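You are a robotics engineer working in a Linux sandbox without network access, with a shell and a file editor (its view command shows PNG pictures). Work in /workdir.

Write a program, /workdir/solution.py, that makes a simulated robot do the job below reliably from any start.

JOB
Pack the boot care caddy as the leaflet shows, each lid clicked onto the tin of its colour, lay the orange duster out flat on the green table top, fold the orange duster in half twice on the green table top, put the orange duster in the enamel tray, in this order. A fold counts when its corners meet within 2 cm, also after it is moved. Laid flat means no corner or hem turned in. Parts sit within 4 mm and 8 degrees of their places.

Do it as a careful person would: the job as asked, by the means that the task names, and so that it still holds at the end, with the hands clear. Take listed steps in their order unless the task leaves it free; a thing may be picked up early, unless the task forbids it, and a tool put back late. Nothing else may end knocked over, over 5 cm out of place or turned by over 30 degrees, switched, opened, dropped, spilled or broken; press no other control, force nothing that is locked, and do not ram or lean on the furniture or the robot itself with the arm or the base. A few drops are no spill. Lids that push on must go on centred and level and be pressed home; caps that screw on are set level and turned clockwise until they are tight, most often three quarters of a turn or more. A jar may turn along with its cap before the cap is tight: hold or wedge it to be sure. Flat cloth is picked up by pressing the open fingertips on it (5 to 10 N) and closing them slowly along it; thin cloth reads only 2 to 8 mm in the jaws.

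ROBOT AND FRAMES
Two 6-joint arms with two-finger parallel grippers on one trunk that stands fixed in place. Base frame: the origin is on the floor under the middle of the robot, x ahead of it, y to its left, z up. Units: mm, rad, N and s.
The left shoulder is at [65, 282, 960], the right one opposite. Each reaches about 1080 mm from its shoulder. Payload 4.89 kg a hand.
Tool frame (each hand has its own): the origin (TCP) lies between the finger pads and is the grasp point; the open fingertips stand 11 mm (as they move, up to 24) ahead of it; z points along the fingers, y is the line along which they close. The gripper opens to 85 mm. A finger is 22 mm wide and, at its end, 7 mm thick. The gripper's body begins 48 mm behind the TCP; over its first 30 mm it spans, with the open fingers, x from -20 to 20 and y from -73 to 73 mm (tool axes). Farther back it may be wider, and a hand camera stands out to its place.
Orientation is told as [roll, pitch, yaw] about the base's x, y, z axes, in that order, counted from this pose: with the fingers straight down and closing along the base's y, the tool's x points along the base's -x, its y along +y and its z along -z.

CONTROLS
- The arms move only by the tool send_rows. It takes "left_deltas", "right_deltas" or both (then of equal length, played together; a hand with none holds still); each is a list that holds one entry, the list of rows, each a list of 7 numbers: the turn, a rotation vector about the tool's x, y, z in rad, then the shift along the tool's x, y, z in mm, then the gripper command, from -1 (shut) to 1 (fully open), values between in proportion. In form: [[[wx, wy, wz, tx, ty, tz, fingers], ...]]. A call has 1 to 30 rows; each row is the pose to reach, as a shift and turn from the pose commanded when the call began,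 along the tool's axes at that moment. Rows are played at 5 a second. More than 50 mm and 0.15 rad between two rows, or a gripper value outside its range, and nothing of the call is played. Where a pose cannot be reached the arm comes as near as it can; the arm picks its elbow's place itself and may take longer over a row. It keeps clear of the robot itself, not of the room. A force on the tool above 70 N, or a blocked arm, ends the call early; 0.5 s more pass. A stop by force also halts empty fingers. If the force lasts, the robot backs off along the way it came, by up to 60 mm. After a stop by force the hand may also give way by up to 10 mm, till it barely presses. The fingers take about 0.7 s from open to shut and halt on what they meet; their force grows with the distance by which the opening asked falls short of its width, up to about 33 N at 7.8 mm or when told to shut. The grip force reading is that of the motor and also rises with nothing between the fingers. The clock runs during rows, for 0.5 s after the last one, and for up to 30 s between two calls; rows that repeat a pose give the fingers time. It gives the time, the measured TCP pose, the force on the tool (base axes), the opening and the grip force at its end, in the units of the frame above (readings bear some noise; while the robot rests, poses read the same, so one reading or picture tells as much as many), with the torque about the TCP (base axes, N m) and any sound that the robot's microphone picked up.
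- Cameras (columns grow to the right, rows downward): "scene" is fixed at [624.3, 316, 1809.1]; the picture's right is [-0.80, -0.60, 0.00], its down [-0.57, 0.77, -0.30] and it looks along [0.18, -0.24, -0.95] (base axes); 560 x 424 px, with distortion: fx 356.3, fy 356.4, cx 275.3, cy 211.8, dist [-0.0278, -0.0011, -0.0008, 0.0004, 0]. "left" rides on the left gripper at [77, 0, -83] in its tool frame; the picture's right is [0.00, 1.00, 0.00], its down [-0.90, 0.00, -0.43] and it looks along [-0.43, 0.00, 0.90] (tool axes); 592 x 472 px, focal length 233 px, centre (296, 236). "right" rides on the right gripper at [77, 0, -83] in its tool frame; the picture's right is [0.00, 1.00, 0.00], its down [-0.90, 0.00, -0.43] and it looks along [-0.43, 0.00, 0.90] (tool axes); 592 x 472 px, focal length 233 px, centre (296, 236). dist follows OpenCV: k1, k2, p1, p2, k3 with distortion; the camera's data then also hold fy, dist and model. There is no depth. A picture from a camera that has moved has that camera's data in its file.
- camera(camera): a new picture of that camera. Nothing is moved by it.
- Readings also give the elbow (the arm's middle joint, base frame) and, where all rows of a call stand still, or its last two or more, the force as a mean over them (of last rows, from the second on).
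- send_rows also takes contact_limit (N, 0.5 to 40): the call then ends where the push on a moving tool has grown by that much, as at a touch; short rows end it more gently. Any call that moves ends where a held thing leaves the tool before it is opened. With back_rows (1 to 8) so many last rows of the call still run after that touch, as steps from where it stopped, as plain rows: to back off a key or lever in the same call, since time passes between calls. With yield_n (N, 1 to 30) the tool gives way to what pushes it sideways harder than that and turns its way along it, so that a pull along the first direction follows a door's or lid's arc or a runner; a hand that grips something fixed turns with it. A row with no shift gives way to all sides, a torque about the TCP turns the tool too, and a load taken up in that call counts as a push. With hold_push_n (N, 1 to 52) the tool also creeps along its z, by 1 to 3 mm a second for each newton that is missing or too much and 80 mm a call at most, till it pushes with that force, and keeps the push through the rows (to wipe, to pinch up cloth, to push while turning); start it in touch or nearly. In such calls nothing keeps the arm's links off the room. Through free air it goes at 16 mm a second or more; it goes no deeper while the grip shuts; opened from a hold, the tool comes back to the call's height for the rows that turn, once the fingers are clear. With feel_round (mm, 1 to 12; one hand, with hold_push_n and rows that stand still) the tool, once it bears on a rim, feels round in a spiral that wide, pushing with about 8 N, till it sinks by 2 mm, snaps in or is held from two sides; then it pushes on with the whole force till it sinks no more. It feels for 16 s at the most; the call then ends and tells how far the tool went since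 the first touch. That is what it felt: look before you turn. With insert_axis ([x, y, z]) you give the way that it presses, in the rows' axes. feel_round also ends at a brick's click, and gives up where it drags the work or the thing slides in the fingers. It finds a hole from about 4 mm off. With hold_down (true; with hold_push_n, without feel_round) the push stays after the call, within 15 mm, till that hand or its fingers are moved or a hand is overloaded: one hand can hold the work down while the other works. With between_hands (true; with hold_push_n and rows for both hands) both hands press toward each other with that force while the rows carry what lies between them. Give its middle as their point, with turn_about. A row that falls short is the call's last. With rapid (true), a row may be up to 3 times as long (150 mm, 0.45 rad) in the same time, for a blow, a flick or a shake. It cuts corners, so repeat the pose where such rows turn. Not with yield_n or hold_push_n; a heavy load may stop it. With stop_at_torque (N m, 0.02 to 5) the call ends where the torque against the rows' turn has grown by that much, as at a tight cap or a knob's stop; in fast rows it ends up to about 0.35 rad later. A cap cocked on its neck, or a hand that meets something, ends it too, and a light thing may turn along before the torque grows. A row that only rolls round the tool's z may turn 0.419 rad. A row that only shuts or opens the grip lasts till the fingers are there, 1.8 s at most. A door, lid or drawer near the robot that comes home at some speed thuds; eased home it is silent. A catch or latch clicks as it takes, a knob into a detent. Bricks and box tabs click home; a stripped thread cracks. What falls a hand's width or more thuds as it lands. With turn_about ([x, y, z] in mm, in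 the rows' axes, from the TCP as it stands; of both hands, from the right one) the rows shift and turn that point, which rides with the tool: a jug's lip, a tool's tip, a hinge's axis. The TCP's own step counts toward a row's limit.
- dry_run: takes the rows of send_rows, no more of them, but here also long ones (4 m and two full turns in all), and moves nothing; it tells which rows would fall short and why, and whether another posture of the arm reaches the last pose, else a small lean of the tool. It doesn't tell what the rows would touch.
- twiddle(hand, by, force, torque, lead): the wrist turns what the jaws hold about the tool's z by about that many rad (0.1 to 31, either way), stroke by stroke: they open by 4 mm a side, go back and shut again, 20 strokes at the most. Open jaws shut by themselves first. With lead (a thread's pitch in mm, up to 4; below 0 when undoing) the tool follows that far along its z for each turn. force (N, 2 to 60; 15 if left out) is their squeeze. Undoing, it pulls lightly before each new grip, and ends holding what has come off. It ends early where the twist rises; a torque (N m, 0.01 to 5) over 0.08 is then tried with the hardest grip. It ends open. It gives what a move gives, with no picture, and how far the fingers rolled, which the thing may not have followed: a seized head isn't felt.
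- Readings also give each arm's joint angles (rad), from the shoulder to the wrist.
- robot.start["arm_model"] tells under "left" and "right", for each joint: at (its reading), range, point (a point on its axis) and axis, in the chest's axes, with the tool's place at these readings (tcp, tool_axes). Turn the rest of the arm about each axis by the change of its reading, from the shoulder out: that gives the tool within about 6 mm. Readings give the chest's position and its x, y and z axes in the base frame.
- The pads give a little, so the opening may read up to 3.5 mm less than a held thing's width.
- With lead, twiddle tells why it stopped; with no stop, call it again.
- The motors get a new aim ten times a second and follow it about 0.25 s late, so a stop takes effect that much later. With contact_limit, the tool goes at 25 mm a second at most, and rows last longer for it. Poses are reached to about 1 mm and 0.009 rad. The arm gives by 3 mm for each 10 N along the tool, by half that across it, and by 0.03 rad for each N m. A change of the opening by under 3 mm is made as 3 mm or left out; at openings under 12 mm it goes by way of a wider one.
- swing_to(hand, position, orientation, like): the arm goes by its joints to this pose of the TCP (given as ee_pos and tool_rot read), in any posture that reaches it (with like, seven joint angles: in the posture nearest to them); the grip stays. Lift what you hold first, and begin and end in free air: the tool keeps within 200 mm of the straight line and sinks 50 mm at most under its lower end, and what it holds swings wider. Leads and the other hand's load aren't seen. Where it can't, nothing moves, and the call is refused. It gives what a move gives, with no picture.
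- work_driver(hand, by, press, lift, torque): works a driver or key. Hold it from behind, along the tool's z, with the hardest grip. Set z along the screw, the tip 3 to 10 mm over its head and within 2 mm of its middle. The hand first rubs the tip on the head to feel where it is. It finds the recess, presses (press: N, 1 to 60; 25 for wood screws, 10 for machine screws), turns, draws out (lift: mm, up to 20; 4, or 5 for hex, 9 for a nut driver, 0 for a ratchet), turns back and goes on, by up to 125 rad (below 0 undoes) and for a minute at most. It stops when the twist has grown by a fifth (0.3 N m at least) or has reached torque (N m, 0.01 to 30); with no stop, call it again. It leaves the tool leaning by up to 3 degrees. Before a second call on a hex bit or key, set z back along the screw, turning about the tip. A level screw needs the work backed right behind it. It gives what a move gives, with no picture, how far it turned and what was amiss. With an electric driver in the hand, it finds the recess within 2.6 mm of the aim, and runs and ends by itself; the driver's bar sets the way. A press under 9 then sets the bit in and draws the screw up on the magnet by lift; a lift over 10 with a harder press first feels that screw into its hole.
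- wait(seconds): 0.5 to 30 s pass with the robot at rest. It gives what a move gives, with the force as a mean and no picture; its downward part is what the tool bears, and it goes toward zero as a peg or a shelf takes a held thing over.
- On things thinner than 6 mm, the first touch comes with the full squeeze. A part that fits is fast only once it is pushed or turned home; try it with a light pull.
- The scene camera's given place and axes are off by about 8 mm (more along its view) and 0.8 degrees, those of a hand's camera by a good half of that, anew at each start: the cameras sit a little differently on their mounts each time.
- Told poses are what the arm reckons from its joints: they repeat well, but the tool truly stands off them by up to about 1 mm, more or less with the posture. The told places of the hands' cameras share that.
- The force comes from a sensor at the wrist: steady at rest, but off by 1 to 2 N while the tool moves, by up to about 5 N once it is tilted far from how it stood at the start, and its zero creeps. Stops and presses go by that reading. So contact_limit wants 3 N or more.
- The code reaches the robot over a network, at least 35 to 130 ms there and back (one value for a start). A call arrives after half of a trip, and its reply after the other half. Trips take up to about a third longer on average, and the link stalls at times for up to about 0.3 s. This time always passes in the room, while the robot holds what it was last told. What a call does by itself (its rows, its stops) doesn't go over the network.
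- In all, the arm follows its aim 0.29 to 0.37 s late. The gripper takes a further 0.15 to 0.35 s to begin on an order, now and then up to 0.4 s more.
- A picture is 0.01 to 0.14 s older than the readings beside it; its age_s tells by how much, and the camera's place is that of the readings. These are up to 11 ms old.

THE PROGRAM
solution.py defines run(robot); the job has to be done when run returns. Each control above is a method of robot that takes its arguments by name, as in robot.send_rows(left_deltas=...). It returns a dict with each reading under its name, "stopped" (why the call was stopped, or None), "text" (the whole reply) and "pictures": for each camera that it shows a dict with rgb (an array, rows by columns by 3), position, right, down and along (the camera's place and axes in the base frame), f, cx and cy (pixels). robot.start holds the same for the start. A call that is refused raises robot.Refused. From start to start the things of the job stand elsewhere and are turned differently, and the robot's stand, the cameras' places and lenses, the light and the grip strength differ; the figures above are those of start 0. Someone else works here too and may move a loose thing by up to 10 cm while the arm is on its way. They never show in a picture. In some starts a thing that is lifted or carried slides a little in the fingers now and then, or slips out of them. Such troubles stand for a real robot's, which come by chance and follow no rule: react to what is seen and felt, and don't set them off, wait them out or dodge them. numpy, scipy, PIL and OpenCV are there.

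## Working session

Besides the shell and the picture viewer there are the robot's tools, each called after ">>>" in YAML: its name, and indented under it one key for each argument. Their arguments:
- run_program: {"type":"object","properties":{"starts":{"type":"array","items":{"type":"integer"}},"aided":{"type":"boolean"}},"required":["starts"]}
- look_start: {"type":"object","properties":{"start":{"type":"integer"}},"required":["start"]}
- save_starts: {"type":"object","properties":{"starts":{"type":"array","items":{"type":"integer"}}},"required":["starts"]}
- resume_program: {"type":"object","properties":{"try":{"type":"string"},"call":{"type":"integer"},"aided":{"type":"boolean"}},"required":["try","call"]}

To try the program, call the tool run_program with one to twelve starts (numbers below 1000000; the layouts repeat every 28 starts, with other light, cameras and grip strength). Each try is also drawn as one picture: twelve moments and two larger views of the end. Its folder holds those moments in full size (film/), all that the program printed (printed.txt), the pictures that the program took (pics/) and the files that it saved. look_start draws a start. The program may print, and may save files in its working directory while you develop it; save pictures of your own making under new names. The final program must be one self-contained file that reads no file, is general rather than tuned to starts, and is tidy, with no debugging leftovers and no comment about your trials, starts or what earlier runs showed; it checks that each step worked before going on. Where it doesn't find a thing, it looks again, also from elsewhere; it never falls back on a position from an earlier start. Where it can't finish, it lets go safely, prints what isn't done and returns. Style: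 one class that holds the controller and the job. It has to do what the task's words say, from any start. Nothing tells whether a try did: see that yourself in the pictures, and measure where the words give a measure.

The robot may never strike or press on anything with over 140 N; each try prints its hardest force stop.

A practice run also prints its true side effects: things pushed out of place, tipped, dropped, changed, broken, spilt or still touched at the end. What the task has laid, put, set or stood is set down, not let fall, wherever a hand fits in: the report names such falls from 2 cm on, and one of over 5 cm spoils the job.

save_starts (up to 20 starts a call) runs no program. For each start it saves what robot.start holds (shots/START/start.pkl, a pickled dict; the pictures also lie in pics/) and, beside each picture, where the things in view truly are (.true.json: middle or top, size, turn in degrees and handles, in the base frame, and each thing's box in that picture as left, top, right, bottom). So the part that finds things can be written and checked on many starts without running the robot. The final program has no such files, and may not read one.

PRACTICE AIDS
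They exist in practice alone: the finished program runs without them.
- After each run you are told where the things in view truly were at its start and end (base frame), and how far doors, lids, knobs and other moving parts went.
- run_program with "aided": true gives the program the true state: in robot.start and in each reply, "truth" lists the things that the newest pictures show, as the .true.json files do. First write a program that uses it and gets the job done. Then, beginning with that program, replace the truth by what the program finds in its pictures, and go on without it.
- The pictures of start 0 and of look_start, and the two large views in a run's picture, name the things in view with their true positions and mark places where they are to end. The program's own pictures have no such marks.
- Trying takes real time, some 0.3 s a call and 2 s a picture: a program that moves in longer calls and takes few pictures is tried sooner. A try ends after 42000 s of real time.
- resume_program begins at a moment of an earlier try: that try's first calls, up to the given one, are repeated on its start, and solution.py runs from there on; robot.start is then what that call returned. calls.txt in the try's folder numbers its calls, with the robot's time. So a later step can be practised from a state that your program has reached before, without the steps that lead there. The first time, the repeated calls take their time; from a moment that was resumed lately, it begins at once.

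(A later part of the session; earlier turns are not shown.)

```bash
cd /workdir; cat src/f_cloth.py
```

```text
    # ---------------------------------------------------------------- seeing the duster and the tray

    def orange(self, view, places, level):
        """Where a view shows the duster's colour, the caddy apart, and where it shows anything."""
        tone, shown = self.plan_view(view, places, TABLE + level)
        orange = (shown & (self.likeness(tone, "cloth") > 0.5)).astype(np.uint8)
        step = places[1, 0, 0] - places[0, 0, 0]
        margin = 4 if view.camera in self.calibrated else 14
        for name, (position, axes) in self.things.items():
            half_x, half_y, height = np.add(SIZE[shape_of(name)], margin)
            box = position + np.array(list(itertools.product((-half_x, half_x), (-half_y, half_y), (0, height)))) @ axes.T
            shadow = view.eye + (box - view.eye) * (TABLE + level - view.eye[2]) / (box - view.eye)[:, 2:]
            if name != TRAY:
                hull = cv2.convexHull(((shadow[:, 1::-1] - places[0, 0, ::-1]) / step).astype(np.int32))
                cv2.fillConvexPoly(orange, hull, 0)
        return cv2.medianBlur(orange, 3), shown

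    def silhouette(self, view, centre):
        """The outline of the duster as a view shows it, counter-clockwise, with a point every millimetre."""
        places = self.grid(centre, 340, 1)
        orange, shown = self.orange(view, places, 2.0)
        local = (places @ self.table.axes[:2, :2])
        orange *= np.all((local > self.table.low - 25) & (local < self.table.high), -1)
        contours, _ = cv2.findContours(orange, cv2.RETR_EXTERNAL, cv2.CHAIN_APPROX_NONE)
        contour = max(contours, key=cv2.contourArea, default=None)
        if contour is None or cv2.contourArea(contour) < 10000:
            return None
        contour = contour[:, 0, ::-1]
        cut = ndimage.binary_dilation(np.pad(~shown[1:-1, 1:-1], 1, constant_values=True), iterations=3)
        rim = ndimage.gaussian_filter1d(places[0, 0] + contour, 1.5, axis=0, mode="wrap")
        area = cv2.contourArea(rim.astype(np.float32), oriented=True)
        rim = np.concatenate([rim, rim[:1]])[::int(np.sign(area))]
        walked = np.concatenate([[0], np.cumsum(np.linalg.norm(np.diff(rim, axis=0), axis=1))])
        rim = np.stack([np.interp(np.arange(int(walked[-1])), walked, rim[:, k]) for k in (0, 1)], 1)
        moments = cv2.moments(rim.astype(np.float32))
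        return SimpleNamespace(rim=rim, area=abs(area), cut=cut[tuple(contour.T)].sum() > 8, view=view,
                               centre=np.array([moments["m10"], moments["m01"]]) / moments["m00"])

    def spot_duster(self, views):
        """Where the views show the largest patch of the duster's colour on the table."""
        places = self.grid((700, 0), 900, 5)
        local = places @ self.table.axes[:2, :2]
        inside = np.all((local > self.table.low) & (local < self.table.high - 20), -1)
        patches = []
        for view in views:
            labels, count = ndimage.label(self.orange(view, places, 15)[0] * inside)
            patches += [places[labels == label + 1] for label in range(count)]
        largest = max(patches, key=len, default=[])
        return largest.mean(0) if len(largest) > 250 else None

    def see_duster(self):
        """Looks at the duster from above until all of it is in the picture, searching the table if need be."""
        spots = self.table_spots()[::3]
        for attempt in range(8):
            if self.duster is None:
                spot = spots[attempt % len(spots)]
                hand = "left" if spot[1] > -100 else "right"
                self.park(OTHER[hand])
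                self.duster = self.spot_duster([self.look_at(hand, spot, 420, opening=85), self.look("scene")])
                continue
            target = at(self.duster, TABLE)
            hand = self.packer if np.linalg.norm(target - self.shoulder(self.packer)) < 1020 else OTHER[self.packer]
            self.park(OTHER[hand])
            seen = self.silhouette(self.look_at(hand, target, 340 + 25 * min(attempt, 3), opening=85), target)
            self.dbg_cloth(seen)  #DBG
            self.duster = seen and seen.centre
            if seen and (not seen.cut or attempt > 2):
                return seen
        raise RuntimeError("the duster is not to be seen")

    def fit_tray(self, view, pose):
        """Fits the tray to a view, allowing for a camera that sits higher or lower than it is told."""
        fit = self.fit(view, TRAY, pose, self.level_freedoms("tray", 10), slight=[(0, 0, 25, 0, 0, 0)])
        self.dbg_tray(fit)  #DBG
        if fit and fit.support > 0.6 and fit.shown > 0.7 and abs(fit.pose[0][2] - TABLE) < 20:
            fit.pose = at(fit.pose[0], TABLE), fit.pose[1]
            return fit

    def see_tray(self, views):
        """Finds the tray, going to look at the likeliest places of it in the views.
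        A camera that sees it for the first time is calibrated on it."""
        guesses = [guess for view in views for guess in self.guess_blocks(view, TRAY, (700, 0), 700)
                   if self.on_table(guess[1], -60)]
        places = [self.things[TRAY][0]] if TRAY in self.things else []
        places += [guess[1] for guess in sorted(guesses, key=lambda guess: -guess[0])[:3]]
        for place in places + self.table_spots()[::2]:
            for _ in range(2):
                hand = "left" if place[1] > 0 else "right"
                self.park(OTHER[hand])
                view = self.look_at(hand, place, 340, opening=85)
                guesses = [guess for guess in self.guess_blocks(view, TRAY, place, 330) if self.on_table(guess[1], -60)]
                if not guesses:
                    break
                score, place, yaw = guesses[0]
                fits = [self.fit_tray(view, (place, spin(yaw + quarter))) for quarter in (0, np.pi / 2)]
                fit = min(filter(None, fits), key=lambda fit: fit.error, default=None)
                if score > 0.5 and fit:
                    if hand not in self.calibrated:
                        fits = [fit] + [self.fit_tray(self.look_at(hand, place, 280, twist), fit.pose) for twist in (-1.3, 1.3)]
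                        self.calibrate(hand, [(TRAY, fit) for fit in fits if fit])
                        self.aim(view)
                        fit = self.fit_tray(view, fit.pose) or fit
                    self.things[TRAY] = fit.pose
                    return view
        raise RuntimeError("the tray is not to be seen")

    @staticmethod
    def corner(rim, index):
        """The tip of the outline near a point of it, and the directions of the edges after and before."""
        lines = []
        for way in (1, -1):
            points = rim[(index + way * np.arange(8, 45)) % len(rim)]
            direction = np.linalg.svd(points - points.mean(0))[2][0]
            lines.append((points.mean(0), direction * np.sign(direction @ (points[-1] - points[0]))))
        (first, after), (second, before) = lines
        tip = first + after * np.linalg.lstsq(np.stack([after, -before], 1), second - first, rcond=None)[0][0]
        blunt = np.linalg.norm(rim - tip, axis=1).min()
        angle = (heading(before) - heading(after)) % (2 * np.pi)
        return SimpleNamespace(tip=tip if blunt < 6 else rim[index], index=index, blunt=blunt, angle=angle,
                               inward=toward(heading(after) + angle / 2))

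    def corners(self, rim):
        """The outline's corners, in their order."""
        ahead, behind = np.roll(rim, -18, 0) - rim, rim - np.roll(rim, 18, 0)
        bend = wrap(heading(ahead.T) - heading(behind.T))
        sharpest = (bend == ndimage.maximum_filter1d(bend, 45, mode="wrap")) & (bend > 0.6)
        found = [self.corner(rim, index) for index in np.flatnonzero(sharpest)]
        return [corner for corner in found if corner.angle < 2.3 and depth_in(rim, corner.tip + 55 * corner.inward) > 12]

    # ---------------------------------------------------------------- choosing where to work

    def map_ground(self, views):
        """Maps how far each place is from the end of the bare table, and from things that stand on it."""
        places = self.grid((700, 0), 900, 4)
        bare = ndimage.binary_closing(self.bare_table(views, places), iterations=3)
        for name in (CADDY, TRAY):
            position, axes = self.things[name]
            bare &= distance_to(shape_of(name), (np.dstack([places, 0 * bare + TABLE + 9]) - position) @ axes) > 0
        local = places @ self.table.axes[:2, :2]
        self.table.low[1] = np.percentile(local[bare][:, 1], 0.4)
        clear = bare | (local[..., 1] < self.table.low[1] + 12) & (local[..., 1] > self.table.low[1] - 200)
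        self.ground = places, *(4 * (ndimage.distance_transform_edt(free) - ndimage.distance_transform_edt(~free))
                                for free in (bare, clear))

    def site(self, lying, passing, hands, facing):
        """The best origin and heading for a lay, whose points must lie on the bare table or pass clear of things
        or be reached by a hand. It should head so far round from straight away from the robot."""
        places, bare, clear = self.ground
        origins = places[(bare > 30) & (np.linalg.norm(places, axis=-1) < 1050)][::3]
        best = None
        for yaw in heading(self.table.axes[:, 0]) + np.radians(np.arange(0, 360, 5)):
            askew = abs(wrap(yaw - facing - heading(origins.T)))
            near, askew = origins[askew < 0.8], askew[askew < 0.8]
            if not len(near):
                continue

            def placed(points):
                return near[:, None] + np.array(points) @ spin(yaw)[:2, :2].T

            cost = 25 * askew ** 2
            for layer, points, enough in ((clear, passing, 20), (bare, lying, 30)):
                spots = np.moveaxis(placed(points) - places[0, 0], -1, 0) / 4
                room = ndimage.map_coordinates(layer, spots, order=1, mode="nearest").min(1)
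                cost += 0.5 * np.maximum(enough - room, 0) + 3 * np.maximum(10 - room, 0)
            for hand, points in hands.items():
                far = np.linalg.norm(placed(points) - self.shoulder(hand)[:2], axis=-1)
                cost += (np.maximum(abs(far - 620) - 180, 0) ** 2).sum(1) / 1200
            if best is None or cost.min() < best[0]:
                best = cost.min(), near[cost.argmin()], yaw, room[cost.argmin()]
        self.P('site', best[0], best[1], np.degrees(wrap(best[2])), best[3])  #DBG
        return best[1:]

    def make_room(self):
        """Pushes the caddy back by a little, and square to the table's edge, with the sides of both fingers."""
        hand, (position, axes), back = self.packer, self.things[CADDY], self.table.axes[:, 1]
        depth = min(46, self.table.back - 105 - position @ back)
        goal = position + (depth - 58 - 10) * back + 13 * UP
        start = goal - (depth + 12 + 60 * abs(axes[:, 0] @ back)) * back
        stance = heading(back), 0.35 * np.cross(back, UP)
        self.sweep({hand: (start + 130 * UP, *stance)}, {hand: (start + 20 * UP, *stance)}, opening=85, settle=1)
        self.sweep({hand: (start - 14 * UP + 14 * 0.35 * back, *stance)}, {hand: (goal - 14 * UP + 14 * 0.35 * back, *stance)},
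                   contact_limit=25)
        self.dbg2('pushed')  #DBG
        self.sweep({hand: (goal - 25 * back, *stance)}, {hand: (goal - 40 * back + 110 * UP, *stance)})
        self.things[CADDY] = position + depth * back, self.table.axes * ((1, 1, 1) if axes[:, 1] @ back > 0 else (-1, -1, 1))
        self.things.update({name: self.seat(name) for name in self.packed})
        view = self.look_at(hand, self.things[CADDY][0], 260, opening=85)
        self.see_caddy(view, {name: self.seat(name) for name in self.packed})

    def choose_bench(self):
        """Chooses the place on the table where the duster is to be laid out; tells how much room it leaves."""
        back, half = self.table.axes[:, 1], SHEET / 2
        middle = 0.6 * self.things[CADDY][0] + 0.4 * self.things[TRAY][0]
        middle += back * (self.table.low[1] + 190 - middle @ back)
        self.map_ground([self.look_at(self.packer, middle, 420, twist, opening=85) for twist in (-0.9, 0.9)])
        places, bare, _ = self.ground
        ahead, aside = back[:2], -self.table.axes[:2, 0]
        edges = self.table.low[1] * ahead + np.arange(-900, 900, 4)[:, None] * aside
        points = edges[:, None] + patch((35, SHEET + 7), (-half, half)) @ (ahead, aside)
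        room = ndimage.map_coordinates(bare, np.moveaxis(points - places[0, 0], -1, 0) / 4, order=1, mode="nearest").min(1)
        cost = 0.5 * np.maximum(30 - room, 0) + 3 * np.maximum(10 - room, 0)
        for (hand, side), along in itertools.product(SIDE.items(), (0, 270)):
            far = np.linalg.norm(edges + along * ahead + side * 120 * aside - self.shoulder(hand)[:2], axis=-1)
            cost += np.maximum(abs(far - 620) - 180, 0) ** 2 / 1200
        edge = edges[cost.argmin()]
        self.bench = SimpleNamespace(edge=edge, centre=edge + (half + 7) * ahead, ahead=ahead, aside=aside)
        self.P('bench', edge, cost.min(), room[cost.argmin()])  #DBG
        return room[cost.argmin()]

    def prepare_bench(self):
        """Finds the tray and the duster, and clears a place to work."""
        self.park(self.packer)
        views = [self.look("scene")]
        views.append(self.see_tray(views))
        self.duster = self.spot_duster(views)
        self.park(OTHER[self.packer])
        if self.choose_bench() < 14:
            self.make_room()
            self.choose_bench()

    # ---------------------------------------------------------------- handling cloth

    def tip(self, hand):
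        """Where a hand's fingertips are when they are shut."""
        position, axes = self.pose(hand)
        return position + fingertip(0) * axes[:, 2]

    def leaned(self, hand, tip, axes):
        """The tool's pose with its shut fingertips at a place, leaning outward as far as the arm needs."""
        outward = np.cross(unit((tip - self.shoulder(hand)) * (1, 1, 0)), UP)
        lean, change = 0.0, 1.2
        for _ in range(10):
            tool = turn(lean * outward) @ axes
            pose = tip - fingertip(0) * tool[:, 2], tool
            short = self.posture(hand, pose)[0] > 806
            if not short and lean == 0:
                break
            change /= 2
            lean += change if short else -change
        return pose

    def sweep(self, *stations, step=35.0, opening=None, settle=0, **options):
        """Leads the fingertips of one hand or both through stations: {hand: (place, yaw, lean)}."""
        now = {}
        for hand in stations[0]:
            lean, yaw = split(self.pose(hand)[1])
            place, goal = stations[0][hand][:2]
            likely = self.posture(hand, self.pose(hand))[2] - self.posture(hand, (place, tool_axes(goal)))[2]
            now[hand] = self.tip(hand), goal - likely - wrap(goal - yaw - likely), lean
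        dense = {hand: [] for hand in now}
        for start, goal in zip((now,) + stations, stations):
< truncated lines 253-540 >
...low[0] + SHEET, high[1]), 25) @ axes.T
        lack = np.array([max(-depth_in(seen.rim, point), 0) for point in points])
        places = self.grid(seen.centre, 200, 2)
        out, along = np.moveaxis(places @ axes, -1, 0)
        depth = np.interp(along, (points @ axes)[:, 1], lack)
        inside = cv2.fillPoly(np.zeros(out.shape, np.uint8), [((seen.rim - places[0, 0])[:, ::-1] / 2).astype(np.int32)], 1)
        band = ndimage.binary_erosion(inside, iterations=5) & (depth > 0.3 * lack.max()) & (low[0] + SHEET - out < 2 * depth + 25)
        shading = ndimage.gaussian_gradient_magnitude(self.plan_view(seen.view, places, TABLE + 2)[0][..., 2], 0.7) / 2
        return SimpleNamespace(facing=facing, points=points, lack=lack, shading=np.percentile(np.append(shading[band], 0), 96))

    @staticmethod
    def on_cloth(seen, place):
        """A place, drawn toward the duster's middle until it lies well within the outline."""
        return next((spot for spot in np.linspace(place, seen.centre, 30) if depth_in(seen.rim, spot) > 22), seen.centre)

    def turn_round(self, seen, middle, swing):
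        """Turns the duster on the table and takes its middle to the bench's, by way of the place with most room."""
        (places, bare, clear), goal = self.ground, self.bench.centre
        cost = (np.maximum(215 - clear, 0) + 0.3 * np.maximum(215 - bare, 0) + 0.1 * np.linalg.norm(places - goal, axis=-1)
                + 5 * np.maximum(90 - (places - self.bench.edge) @ self.bench.ahead, 0))
        detour = (places[np.unravel_index(cost.argmin(), cost.shape)] - (middle + goal) / 2) * min(abs(swing), 1)
        row = toward(heading(self.bench.aside) - swing / 2)
        self.P('detour', detour)  #DBG
        self.glide({hand: self.on_cloth(seen, seen.centre + side * 105 * row) for hand, side in SIDE.items()}, middle,
                   [(middle + share * (goal - middle) + np.sin(np.pi * share) * detour, share * swing)
                    for share in np.linspace(0, 1, 7)[1:]])
        self.tried = [(facing + swing, method) for facing, method in self.tried]

    def wipe(self, seen, frame, hem):
        """Slides most of the duster out over the table's edge and back, which unrolls what is tucked under it."""
        edge, ahead = self.bench.edge, self.bench.ahead
        pivot = hem.points.mean(0) + SHEET / 2 * frame.ahead
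        places = {hand: self.on_cloth(seen, pivot + 85 * frame.ahead + side * (frame.width / 2 - 40) * frame.aside)
                  for hand, side in SIDE.items()}
        swing = wrap(heading(ahead) - frame.yaw)
        out = edge + (25 - min((place - pivot) @ frame.ahead for place in places.values())) * ahead
        self.glide(places, pivot, [(out, swing), (out, swing), (self.bench.centre, swing)])

    def comb(self, seen, frame, hem):
        """Pins one side of the duster and passes the other hand's fingertips outward just above it,
        which unrolls what is turned over on top."""
        outward, points, lack = toward(hem.facing), hem.points, hem.lack
        hand = "left" if outward @ self.bench.aside > 0 else "right"
        pin = self.on_cloth(seen, points.mean(0) - (SHEET - 25) * outward)
        self.pin(OTHER[hand], pin, hem.facing, 85)
        lanes = [lane for lane in range(0, len(points), 6) if lack[max(lane - 3, 0):lane + 4].max() > 0.25 * lack.max()]
        for lane in sorted(lanes, key=lambda lane: lack[lane]):
            start = pin + 100 * outward + 0.6 * (points[lane] - points.mean(0))
            way = unit(points[lane] - start)
            yaw = heading(way) - SIDE[hand] * np.pi / 2
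            end = points[lane] + 15 * way
            while self.room(self.leaned(hand, at(end, TABLE + 3), tool_axes(yaw)), 0, self.things) < 5 < (end - start) @ way:
                end = end - 3 * way

            def station(place, height):
                return {hand: (at(place, TABLE + height), yaw, np.zeros(3))}

            self.dbg_spots({hand: ((start + end) / 2, (end - start) / 46)}, None)  #DBG
            self.sweep(station(start, 50), station(start, 12), step=45, opening=0, settle=1)
            self.sweep(station(start + 5 * way, 3.2), station(end, 3.2), step=13, settle=1)
            self.sweep(station(end, 55))
        self.rise(SIDE)

    def smooth(self, seen):
        """Works on the side of the duster that lacks most, in a way that has not been tried there since it last grew.
        The side is turned to the robot for wiping and to the left or right for combing. Tells whether a way was left."""
        frame, ahead, ways = self.frame(seen), heading(self.bench.ahead), []
        if seen.area > self.largest + 0.015 * SHEET ** 2:
            self.largest, self.tried = seen.area, [way for way in self.tried[-1:] if way[1] == self.wipe]
        for facing in frame.yaw + np.arange(4) * np.pi / 2:
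            hem = self.hem(seen, facing)
            flaw, on_top = np.ptp(hem.lack) + hem.lack.mean(), ramp(hem.shading, 0.025, 0.05)
            self.P(' side', round(np.degrees(wrap(facing))), round(flaw, 1), round(100 * hem.shading, 1), hem.lack[::3].round())  #DBG
            for method, goal, odds in ((self.wipe, np.pi, 1.0), (self.comb, np.pi / 2, 0.4 + 0.8 * on_top),
                                       (self.comb, -np.pi / 2, 0.4 + 0.8 * on_top)):
                swing = wrap(ahead + goal - facing)
                if flaw > 5 and not any(method == used and abs(wrap(facing - faced)) < 0.8 for faced, used in self.tried):
                    ways.append((odds * flaw / (1 + 0.25 * abs(swing)), hem, swing, method))
        if ways:
            _, hem, swing, method = max(ways, key=lambda way: way[0])
            middle = hem.points.mean(0) - SHEET / 2 * toward(hem.facing)
            self.P('SMOOTH', method.__name__, round(np.degrees(wrap(hem.facing))), 'swing', round(np.degrees(swing)), self.bench.centre - middle)  #DBG
            if abs(swing) > 0.35 or np.linalg.norm(self.bench.centre - middle) > (90 if method == self.wipe else 40):
                self.turn_round(seen, middle, np.clip(swing, -1.7, 1.7))
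            else:
                self.tried.append((hem.facing, method))
                method(seen, frame, hem)
        return bool(ways)

    def flatten(self, seen):
        if seen.area < 0.56 * SHEET ** 2 or not self.smooth(seen):
            self.largest, self.tried = 0.0, []
            self.take_hem(seen, next(self.lifts))
            self.spread()

    # ---------------------------------------------------------------- folding

    def tip_over(self, direction, reach):
        """Lets go of a crease and nudges what stood between the fingers forward, without rubbing on it."""
        hands = list(self.pinched)
        self.pinched.clear()
        self.play({hand: [(*self.pose(hand), opening) for opening in (14.0, 26.0, 26.0, 26.0)] for hand in hands})
        self.play({hand: [(self.pose(hand)[0] + at(direction * share * reach, rise), self.pose(hand)[1], 26.0)
                          for share, rise in ((0.1, 7), (0.3, 10), (0.5, 10), (0.75, 10), (1, 12), (1, 20))] for hand in hands})
        self.rise(hands)

    def pinch_crease(self, spots, opening, thickness):
        """Raises a ridge at each spot; where a hand has not caught every layer, smooths them out again."""
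        if not self.pinch(spots, opening) or min(self.width(hand) for hand in spots) < thickness:
            hands = list(self.pinched)
            self.pinched.clear()
            if hands:
                self.play({hand: [(*self.pose(hand), width) for width in np.arange(12.0, opening + 4, 6)] for hand in hands},
                          hold_push_n=6.0)
                self.rise(hands)
            raise RuntimeError("the duster's crease was not caught")

    def fold(self, places, across, opening, thickness):
        """Lifts the duster by a crease through these places, so that its halves hang from it,
        and draws it back over the table's edge, which combs them even."""
        edge, ahead, aside = self.bench.edge, self.bench.ahead, self.bench.aside
        spots = {hand: (place, across, wrap(heading(ahead) - heading(across))) for hand, place in places.items()}
        self.pinch_crease(spots, opening, thickness)
        self.hang(edge - 40 * ahead, 170, heading(aside), dict.fromkeys(spots, heading(ahead)))
        self.dbg_hang()  #DBG
        self.lay(edge, ahead, [(-40, 35), (20, 30), (120, 15), (205, 6)])
        self.dbg_hang()  #DBG
        self.tip_over(ahead, 38)
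        self.duster, self.crease = edge + 145 * ahead, ahead

    def fold_first(self, seen):
        """Squares the flat duster up on the bench if need be, else folds it."""
        frame, bench = self.frame(seen), self.bench
        swing = wrap(heading(bench.ahead) - frame.yaw)
        if abs(swing) > 0.2 or np.linalg.norm(frame.centre - bench.centre) > 40 or ((seen.rim - bench.edge) @ bench.ahead).min() < -2:
            return self.turn_round(seen, frame.centre, swing)
        self.fold({hand: seen.centre + side * (SHEET / 2 - 37) * frame.aside for hand, side in SIDE.items()},
                  frame.ahead, 42, 1.5)

    def tray_hand(self):
        """The hand nearer to the tray; the other one is taken out of its way."""
        hand = min(SIDE, key=lambda hand: np.linalg.norm(self.things[TRAY][0] - self.shoulder(hand)))
        self.park(OTHER[hand])
        return hand

    def fold_second(self, seen):
        hand = self.tray_hand()
        self.fold({hand: seen.centre}, -SIDE[hand] * self.frame(seen).aside, 76, 3.2)

    def gateway(self):
        """The way from the bench into the tray: the middle of the rim, the direction there,
        and the place and direction in which the folded duster waits before it."""
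        tray, axes = self.things[TRAY]
        along = self.bench.aside * np.sign((tray[:2] - self.bench.centre) @ self.bench.aside)
        half, into = max(((SIZE["tray"][k], sign * axes[:2, k]) for k in (0, 1) for sign in (-1, 1)),
                         key=lambda way: way[1] @ along)
        rim, lane = tray[:2] - half * into, unit(into + along)
        place = rim - 150 * lane
        place += self.bench.ahead * max(100 - (place - self.bench.edge) @ self.bench.ahead, 0)
        return SimpleNamespace(rim=rim, into=into, half=half, lane=lane, place=place)

    def steer(self, hand, start, row, goal, swing):
        """Slides and turns the folded duster under the open fingertips."""
        self.touch_down({hand: (start, row, swing)}, 85.0, 5.0)
        position, axes = self.pose(hand)
        offset, count = position - at(start, position[2]), int(max(np.linalg.norm(goal - start) / 12, abs(swing) / 0.1)) + 1
        shares = np.minimum(np.arange(1, count + 3) / count, 1)
        self.play({hand: [(at(start + share * (goal - start), position[2]) + spin(share * swing) @ offset,
                           spin(share * swing) @ axes, 85.0) for share in shares]}, hold_push_n=5.0)
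        self.rise([hand])
        self.duster, self.crease = goal, toward(heading(self.crease) + swing)

    def stow(self, seen):
        """Turns the folded duster's crease to face the tray. Once it does, turns it up and draws it
        over the rim into the tray, never lifting the duster clear."""
        self.see_tray([])
        hand, gate, frame = self.tray_hand(), self.gateway(), self.frame(seen)
        front = max((frame.ahead, frame.aside, -frame.ahead, -frame.aside), key=lambda axis: axis @ self.crease)
        swing = wrap(heading(gate.lane) - heading(front))
        if abs(swing) > 0.25 or np.linalg.norm(seen.centre - gate.place) > 35:
            return self.steer(hand, seen.centre, toward(heading(front) + np.pi / 2), gate.place, swing)
        crease = seen.centre + front * np.percentile((seen.rim - seen.centre) @ front, 90)
        if not self.pinch({hand: (crease - 3 * front, -front, wrap(heading(gate.into) - heading(front)))}, 46, 0.5):
            raise RuntimeError("the folded duster was not caught")
        self.carry({hand: (at(crease - 6 * front, TABLE + 30), heading(-front))},
                   {hand: (at(gate.rim - 40 * gate.into, TABLE + 56), heading(-gate.into))}, step=20)
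        self.lay(gate.rim, gate.into, [(40, 52), (110, 32), (gate.half + 52, 15)])
        self.tip_over(gate.into, 18)
        self.duster = self.things[TRAY][0][:2]

    def progress(self, seen, before):
        """How many of the duster's four steps are seen to be done, when so many were before the last move."""
        frame = self.frame(seen)
        corners = self.corners(seen.rim)
        tray, axes = self.things[TRAY]
        self.P('frame', round(np.degrees(heading(frame.ahead)), 1), round(frame.depth), round(frame.width), 'fill', round(frame.fill, 3), 'miss', round(frame.miss), 'blunt', np.array([c.blunt for c in corners]), np.degrees([c.angle for c in corners]).round())  #DBG
        if seen.area > 0.94 * SHEET ** 2 and frame.miss < 15 and len(corners) == 4 and max(c.blunt for c in corners) < 6:
            return 1
        if before in (1, 2) and frame.depth < 175 and frame.width > 280 and frame.fill > 0.9:
            return 2
        if before in (2, 3) and max(frame.depth, frame.width) < 180 and frame.fill > 0.87:
            return 4 if before == 3 and np.all(abs((seen.rim - tray[:2]) @ axes[:2, :2]) < np.add(SIZE["tray"][:2], 5)) else 3
        return 0

    def put_down(self):
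        """After a mishap, lays down on the bench whatever the hands still hold."""
        for hand in [hand for hand in self.pinched if self.width(hand) < 0.8]:
            self.let_go([hand])
            self.park(hand)
        if self.pinched:
            edge, ahead = self.bench.edge, self.bench.ahead
            middle = np.mean([self.tip(hand) for hand in self.pinched], 0)
            height, self.duster = middle[2] - TABLE, middle[:2]
            if height > 30 or (middle[:2] - edge) @ ahead < 50:
                self.lay(middle[:2], ahead, [(0, max(height, 70))])
                self.lay(edge, ahead, [(110, max(height, 70)), (190, 15)])
                self.duster = self.bench.centre
            self.let_go(list(self.pinched))

    def finish_duster(self):
        """Takes the duster through its four steps, each time by what is seen; gives how many are done."""
        steps, done = (self.flatten, self.fold_first, self.fold_second, self.stow), 0
        for _ in range(ROUNDS):
            try:
                self.put_down()
                if self.bench is None:
                    self.prepare_bench()
                seen = self.see_duster()
                done = self.progress(seen, done)
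                self.dbg_round(done)  #DBG
                if done == len(steps):
                    break
                steps[done](seen)
            except (RuntimeError, self.robot.Refused) as trouble:
                print("Trying again:", trouble)
                self.P('TROUBLE', trouble, traceback.format_exc().count('\n'), [f.name for f in traceback.extract_tb(trouble.__traceback__)])  #DBG
        return done
```

```bash
cd /workdir; sed -n 250,545p src/f_cloth.py
```

```text
            now[hand] = self.tip(hand), goal - likely - wrap(goal - yaw - likely), lean
        dense = {hand: [] for hand in now}
        for start, goal in zip((now,) + stations, stations):
            for hand, share in itertools.product(now, np.linspace(0, 1, 240)):
                tip, yaw, lean = (a + share * (b - a) for a, b in zip(start[hand], goal[hand]))
                dense[hand].append(self.leaned(hand, tip, turn(lean) @ tool_axes(yaw)))
        effort = np.max([[max(np.linalg.norm(b[0] - a[0]) / step, np.linalg.norm(b[1] - a[1]) / 0.17)
                          for a, b in zip(poses, poses[1:])] for poses in dense.values()], 0).cumsum()
        picks = 1 + np.searchsorted(effort, np.linspace(0, effort[-1], int(effort[-1]) + 2)[1:] - 1e-9)
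        picks = np.concatenate([picks, np.full(settle, picks[-1])])
        return self.play({hand: [(*poses[pick], self.opening[hand] if opening is None else float(opening))
                                 for pick in picks] for hand, poses in dense.items()}, **options)

    def stances(self, hand, place, inward, swing, opening):
        """The ways in which a hand can stand with its fingers in a row along a direction and turn by swing afterwards."""
        ways = []
        for flip, pitch in itertools.product((-1, 1), np.radians(np.arange(-40, 41, 5))):
            yaw = heading(inward) + flip * np.pi / 2
            axes = tool_axes(yaw, pitch)
            tip = at(place + 7 * np.clip(6 * pitch, -1, 1) * toward(yaw), TABLE + 11 * abs(np.sin(pitch)))
            pose = tip - fingertip(0) * axes[:, 2], axes
            rolls = [self.posture(hand, (pose[0], tool_axes(yaw + share * swing)))[2] for share in (0, 0.5, 1)]
            room = self.room(pose, opening, self.things)
            if self.reaches(hand, pose, 6) and max(np.abs(rolls)) < 2.6 and np.ptp(rolls) < abs(swing) + 0.1 and room > 0:
                cost = 40 * abs(pitch) + max(np.abs(rolls)) + 2 * max(8 - room, 0)
                ways.append(SimpleNamespace(cost=cost, tip=tip, pose=pose, yaw=yaw, flip=flip, pitch=pitch))
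        return sorted(ways, key=lambda way: way.cost)

    def touch_down(self, spots, opening, force, clear=20.0):
        """Presses the fingertips of one hand or both on cloth. A spot is the place between the fingers,
        the direction of their row, and how far the hand is to turn afterwards. Gives the stances taken."""
        best = None
        for ways in itertools.product(*(self.stances(hand, *spot, opening) for hand, spot in spots.items())):
            cost = sum(way.cost for way in ways)
            if best is None or cost < best[0]:
                gap = self.gap({**{hand: self.pose(hand) for hand in SIDE}, **{h: w.pose for h, w in zip(spots, ways)}})
                cost += 0.4 * max(45 - gap, 0)
                if gap > 20 and (best is None or cost < best[0]):
                    best = cost, dict(zip(spots, ways))
        self.dbg_spots(spots, best)  #DBG
        if best is None:
            raise RuntimeError("the hands cannot get at the duster")

        def above(height):
            return {hand: (way.tip + height * UP, way.yaw, split(way.pose[1])[0]) for hand, way in best[1].items()}

        for hand in sorted(spots, key=lambda hand: np.linalg.norm(self.tip(hand)[:2] - spots[hand][0])):
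            self.sweep({hand: above(135)[hand]}, step=45, opening=opening)
        self.sweep(above(clear), settle=1)
        self.sweep(above(4), contact_limit=6)
        self.play({hand: [(*self.pose(hand), opening)] * 4 for hand in spots}, hold_push_n=force)
        return best[1]

    def rise(self, hands):
        self.play({hand: [(*self.within_reach(hand, raised(self.pose(hand), rise)), self.opening[hand])
                          for rise in (10, 25, 50, 85, 125)] for hand in hands})

    def pinch(self, spots, opening, drift=0.0, twist=0.0, clear=20.0):
        """Pinches cloth with one hand or both, the fingers' row twisted so far from each spot's direction.
        While they close, the hand drifts by a share of their way: at a half, the inner finger stays where it is.
        A hand that has caught nothing rises again."""
        ways = self.touch_down({hand: (place, toward(heading(inward) + twist), swing)
                                for hand, (place, inward, swing) in spots.items()}, opening, 6.0, clear)
        self.dbg2('pressed')  #DBG
        for _ in range(6):
            opening = min(opening, max(self.width(hand) for hand in spots))
            widths = [*np.arange(opening, 2.5, -4.0)[1:], 0, 0, 0]
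            if not self.play({hand: [(self.pose(hand)[0] + at(inward, 0) * (opening - width) * drift, self.pose(hand)[1], width)
                                     for width in widths] for hand, (_, inward, _) in spots.items()}, hold_push_n=6.0):
                break
        self.dbg2('pinched')  #DBG
        self.pinched.update({hand: way.flip * np.pi / 2 + twist for hand, way in ways.items()})
        empty = [hand for hand in spots if not 1.4 < self.width(hand) < 25]
        if empty:
            self.play({hand: [(*raised(self.pose(hand), 8), 0.0)] for hand in empty})
            self.let_go(empty)
        return not empty

    def check_grip(self):
        if any(self.width(hand) < 0.8 for hand in self.pinched):
            raise RuntimeError("the duster is not in the fingers")

    def inward(self, hand):
        """The heading from a pinching hand into the cloth."""
        return split(self.pose(hand)[1])[1] - self.pinched[hand]

    def let_go(self, hands):
        self.play({hand: [(*self.pose(hand), opening) for opening in (15.0, 30.0, 40.0, 40.0, 40.0)] for hand in hands})
        for hand in hands:
            del self.pinched[hand]
        self.rise(hands)

    def carry(self, *stations, **options):
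        """Leads the pinching hands through stations: {hand: (place, heading of the pinch)}. They turn as far
        as the wrists allow, and two hands lean away from each other as far as the arms need."""
        yaws, full = {hand: split(self.pose(hand)[1])[1] for hand in stations[0]}, []
        neutral = {}
        for hand, yaw in yaws.items():
            _, bearing, roll, _ = self.posture(hand, (self.tip(hand), tool_axes(yaw)))
            neutral[hand] = yaw + roll - bearing
        for station in stations:
            for hand, (place, inward) in station.items():
                middle = neutral[hand] + self.posture(hand, (place, DOWNWARD))[1]
                yaws[hand] = np.clip(yaws[hand] + wrap(inward + self.pinched[hand] - yaws[hand]), middle - 2.7, middle + 2.7)
            leans = dict.fromkeys(station, np.zeros(3))
            for lean in np.arange(0, 0.6, 0.06) if len(station) == 2 else ():
                apart = heading(station["left"][0] - station["right"][0])
                leans = {hand: pointing(apart, -side * lean) for hand, side in SIDE.items()}
                if self.gap({hand: self.leaned(hand, station[hand][0], turn(leans[hand]) @ tool_axes(yaws[hand]))
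                             for hand in SIDE}) > 30:
                    break
            full.append({hand: (place, yaws[hand], leans[hand]) for hand, (place, _) in station.items()})
        stopped = self.sweep(*full, **options)
        self.check_grip()
        if stopped and "contact_limit" not in options:
            raise RuntimeError(stopped)
        return stopped

    def span(self):
        return (self.tip("left") - self.tip("right"))[:2] if len(self.pinched) == 2 else np.zeros(2)

    def hang(self, place, height, across, inwards):
        """Lifts the duster so high and takes it to a place, with the line from the right hand to the left one
        heading across, and the pinches on these headings."""
        hands, span = list(self.pinched), self.span()
        middle, half = np.mean([self.tip(hand)[:2] for hand in hands], 0), np.linalg.norm(span) / 2
        swing = wrap(across - heading(span)) if half else 0.0
        before = {hand: self.inward(hand) for hand in hands}
        turns = {hand: swing + (wrap(inwards[hand] - swing - before[hand]) if hand in inwards else 0) for hand in hands}

        def station(share, level):
            return {hand: (at(middle + share * (place - middle) + SIDE[hand] * half * toward(heading(span) + share * swing),
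                              TABLE + level), before[hand] + share * turns[hand]) for hand in hands}

        self.carry(station(0, 100), step=20)
        self.carry(*[station(share, height) for share in np.linspace(0, 1, 5)], settle=2)

    def lay(self, origin, direction, course, slack=0.0):
        """Leads the hanging duster along a course of distances from an origin and heights over the table."""
        span = self.span() - slack * unit(self.span())
        self.carry(*[{hand: (at(origin + along * direction + SIDE[hand] * span / 2, TABLE + height), self.inward(hand))
                      for hand in self.pinched} for along, height in course], step=25, settle=1)
        self.dbg2('laid')  #DBG

    def glide(self, places, pivot, course):
        """Slides and turns the duster under the shut fingertips of both hands, which press on these places.
        The course lists where the pivot goes and how far the duster has turned by then."""
        row = unit(places["left"] - places["right"])
        self.touch_down({hand: (place, row, course[-1][1]) for hand, place in places.items()}, 0.0, 5.0)
        steps = [(pivot, 0.0)]
        for goal, swing in course:
            start, turned = steps[-1]
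            count = int(max(np.linalg.norm(goal - start) / 15, abs(swing - turned) / 0.1)) + 1
            steps += [(start + share * (goal - start), turned + share * (swing - turned))
                      for share in np.arange(1, count + 1) / count]
        self.play({hand: [(at(place, 0) + spin(swing) @ (self.pose(hand)[0] - at(pivot, 0)), spin(swing) @ self.pose(hand)[1], 0.0)
                          for place, swing in steps[1:] + steps[-1:]] for hand in places}, hold_push_n=5.0)
        self.dbg2('glided')  #DBG
        self.rise(places)
        self.duster = course[-1][0]

    # ---------------------------------------------------------------- opening the duster out

    def pin(self, hand, place, direction, opening, force=20):
        """Holds something down at a place with the fingertips, which lean toward a heading to leave the other hand room."""
        stance = direction, pointing(direction, 0.55)
        tip = at(place, TABLE + 5) + (fingertip(0) - fingertip(opening)) * (turn(stance[1]) @ -UP)
        self.sweep({hand: (tip + at(-50 * toward(direction), 140), *stance)}, {hand: (tip + 20 * UP, *stance)},
                   opening=opening, step=45, settle=1)
        self.sweep({hand: (tip - 6 * UP, *stance)}, contact_limit=5)
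        self.press(hand, force, 5, hold_down=True)
        self.dbg2('pinned')  #DBG

    def handholds(self, hand, seen, attempt):
        """Places to pinch the duster, with the direction of the fingers' row: a third of the way along
        a hem where a corner lies open, else at the tips of the heap."""
        tray, axes = self.things[TRAY]
        corners = sorted(self.corners(seen.rim), key=lambda corner: np.linalg.norm(corner.tip - self.bench.edge))
        holds = []
        for corner, way in itertools.product(corners, (1, -1)) if attempt % 3 else ():
            hem = seen.rim[(corner.index + way * np.arange(120)) % len(seen.rim)] - corner.tip
            inward = way * toward(heading(hem[-1]) + np.pi / 2)
            if abs(corner.angle - np.pi / 2) < 0.25 and abs(hem @ inward).max() < 7:
                holds.append((corner.tip + 95 * unit(hem[-1]) + 22 * inward, unit(hem[-1]), 0.0))
        holds += [(corner.tip + 42 * corner.inward, corner.inward, 0.5) for corner in corners
                  if distance_to("tray", (at(corner.tip, TABLE + 9) - tray) @ axes) > 20]
        holds.append((seen.centre, self.bench.aside, 0.0))
        return [hold for hold in holds
                if self.stances(hand, *hold[:2], 0.0, 46) and (hold[0] - self.bench.edge) @ self.bench.ahead > 30]

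    def lift_heap(self, seen, attempt):
        """Pinches the heaped duster and draws it up clear of the table; gives the hand.
        The other one holds the tray down where the cloth may have caught on its rim."""
        hand = min(SIDE, key=lambda hand: np.linalg.norm(seen.centre - self.shoulder(hand)[:2]))
        self.park(OTHER[hand])
        holds = self.handholds(hand, seen, attempt)
        if not holds:
            raise RuntimeError("the hands cannot get at the duster")
        place, along, drift = holds[attempt // 2 % len(holds)]
        tray, axes = self.things[TRAY]
        caught = (distance_to("tray", (np.c_[seen.rim, 0 * seen.rim[:, 0] + TABLE + 9] - tray) @ axes).min() < 15
                  and np.linalg.norm(tray - self.shoulder(OTHER[hand])) < 1110)
        if caught:
            self.sweep({hand: (at(place, TABLE + 160), 0.0, np.zeros(3))}, step=45)
            outward = unit((tray - self.shoulder(OTHER[hand]))[:2])
            self.pin(OTHER[hand], tray[:2] - 25 * outward, heading(outward), 0, 35)
        if not self.pinch({hand: (place, along, 0.0)}, 46, drift, clear=45):
            raise RuntimeError("the duster was not caught")
        place = self.tip(hand)
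        self.carry({hand: (at(place, TABLE + 170), self.inward(hand))}, step=18)
        self.carry({hand: (at(place, TABLE + 400), self.inward(hand))})
        if caught:
            self.move(OTHER[hand], raised(self.pose(OTHER[hand]), 60))
        self.park(OTHER[hand])
        return hand

    def trail(self, end, direction, length):
        """Drags out on the table a duster that hangs by up to length, until the hands are at the end."""
        self.lay(end, direction, [(-length - 70, length + 15), (10 - length, length - 35), (-20, 22), (0, 12)])
        self.duster = end - direction * length / 2

    def pinch_trailing(self, hand, expected, direction, swing):
        """With the other hand still holding, finds the corner that trails against a direction and pinches it.
        Where the cloth does not rise, it tries the other way across."""
        seen = self.silhouette(self.look_at(hand, at(expected, TABLE), 300, opening=85), expected)
        self.dbg_cloth(seen)  #DBG
        if seen is None:
            raise RuntimeError("the duster's corner is not to be seen")
        corner = self.corner(seen.rim, np.argmin(seen.rim @ direction))
        for twist, opening in ((0, 48), (np.pi / 2, 48), (0, 72)):
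            if self.pinch({hand: (corner.tip + (18 + opening / 2) * corner.inward, corner.inward, swing)},
                          opening, 0.0 if twist else 0.5, twist):
                return
        raise RuntimeError("the duster's corner was not caught")

    def take_hem(self, seen, attempt):
        """Gets two neighbouring corners of the heaped duster into the hands. Dragged from any point, it trails a corner;
        dragged from that corner and that point, it trails the next. This goes on while a hand holds several layers."""
        older = self.lift_heap(seen, attempt)
        end, direction, _ = self.site(patch((-340, -200), (-50, 50)), patch((-440, 30), (-100, 100)),
                                      {older: [(0, 0), (-400, 0)], OTHER[older]: [(-280, 0)]}, SIDE[older] * 1.3)
        direction = toward(direction)
        self.carry({older: (at(end - 420 * direction, TABLE + 390), self.inward(older))}, settle=2)
        self.trail(end, direction, 350)
        self.pinch_trailing(OTHER[older], end - 280 * direction, direction, 0.0)
        for lap in range(3):
            side = SIDE[older]
            direction = heading(self.bench.ahead) - (0.6 if lap else 0.4) * side
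            end = self.bench.centre + 80 * toward(direction)
            self.hang(end - 315 * toward(direction), 285, direction + np.pi / 2, {})
            self.trail(end, toward(direction), 245)
            self.let_go([older])
            self.pinch_trailing(older, self.tip(OTHER[older])[:2] - 230 * toward(direction - 0.5 * side),
                                toward(direction + 0.3 * side * bool(lap)), -0.5 * side)
            older = OTHER[older]
            if self.width(older) < 2.7 and self.width(OTHER[older]) < 3.7:
                break

    def spread(self):
        """Stretches the duster between two neighbouring corners and lays it out toward the robot."""
        edge, ahead, aside = self.bench.edge, self.bench.ahead, self.bench.aside
        place, length = edge + 275 * ahead, SHEET - 50
        self.hang(place, length + 45, heading(aside), {hand: heading(-side * aside) for hand, side in SIDE.items()})
        self.carry({hand: (at(place + SIDE[hand] * 115 * aside, TABLE + length + 45), self.inward(hand)) for hand in SIDE},
                   contact_limit=4)
        self.dbg2('taut')  #DBG
        self.lay(edge, ahead, [(275, length + 12), (185, length - 45), (55, 22)], slack=6)
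        self.let_go(list(SIDE))
        self.duster = self.bench.centre

    # ---------------------------------------------------------------- smoothing the duster

    def frame(self, seen):
        """The rectangle round the outline that is square to its straight stretches: its axes nearest to the bench's,
        its sides, how much of it the duster fills and how far the outline stays from its corners."""
        chords = heading((np.roll(seen.rim, -15, 0) - np.roll(seen.rim, 15, 0)).T)
        yaws = heading(self.bench.ahead) + np.radians(np.arange(-45, 45, 0.5))
        yaw = yaws[np.exp(12 * np.cos(4 * (chords - yaws[:, None]))).sum(1).argmax()]
        axes = spin(yaw)[:2, :2]
        low, high = (seen.rim @ axes).min(0), (seen.rim @ axes).max(0)
        box = np.array(list(itertools.product(*zip(low, high)))) @ axes.T
        depth, width = high - low
        return SimpleNamespace(yaw=yaw, ahead=axes[:, 0], aside=axes[:, 1], centre=box.mean(0), depth=depth, width=width,
                               fill=seen.area / depth / width, miss=np.linalg.norm(seen.rim - box[:, None], axis=-1).min(1).max())

    def hem(self, seen, facing):
        """Where the hem that faces this way belongs: points along it, how far the duster stays from each,
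        and how sharply the cloth is shaded where a flap turned over on top would lie."""
        axes = spin(facing)[:2, :2]
        low, high = np.percentile(seen.rim @ axes, (7, 93), axis=0)
        points = np.linspace((low[0] + SHEET, low[1]), (low[0] + SHEET, high[1]), 25) @ axes.T
        lack = np.array([max(-depth_in(seen.rim, point), 0) for point in points])
        places = self.grid(seen.centre, 200, 2)
        out, along = np.moveaxis(places @ axes, -1, 0)
        depth = np.interp(along, (points @ axes)[:, 1], lack)
        inside = cv2.fillPoly(np.zeros(out.shape, np.uint8), [((seen.rim - places[0, 0])[:, ::-1] / 2).astype(np.int32)], 1)
```

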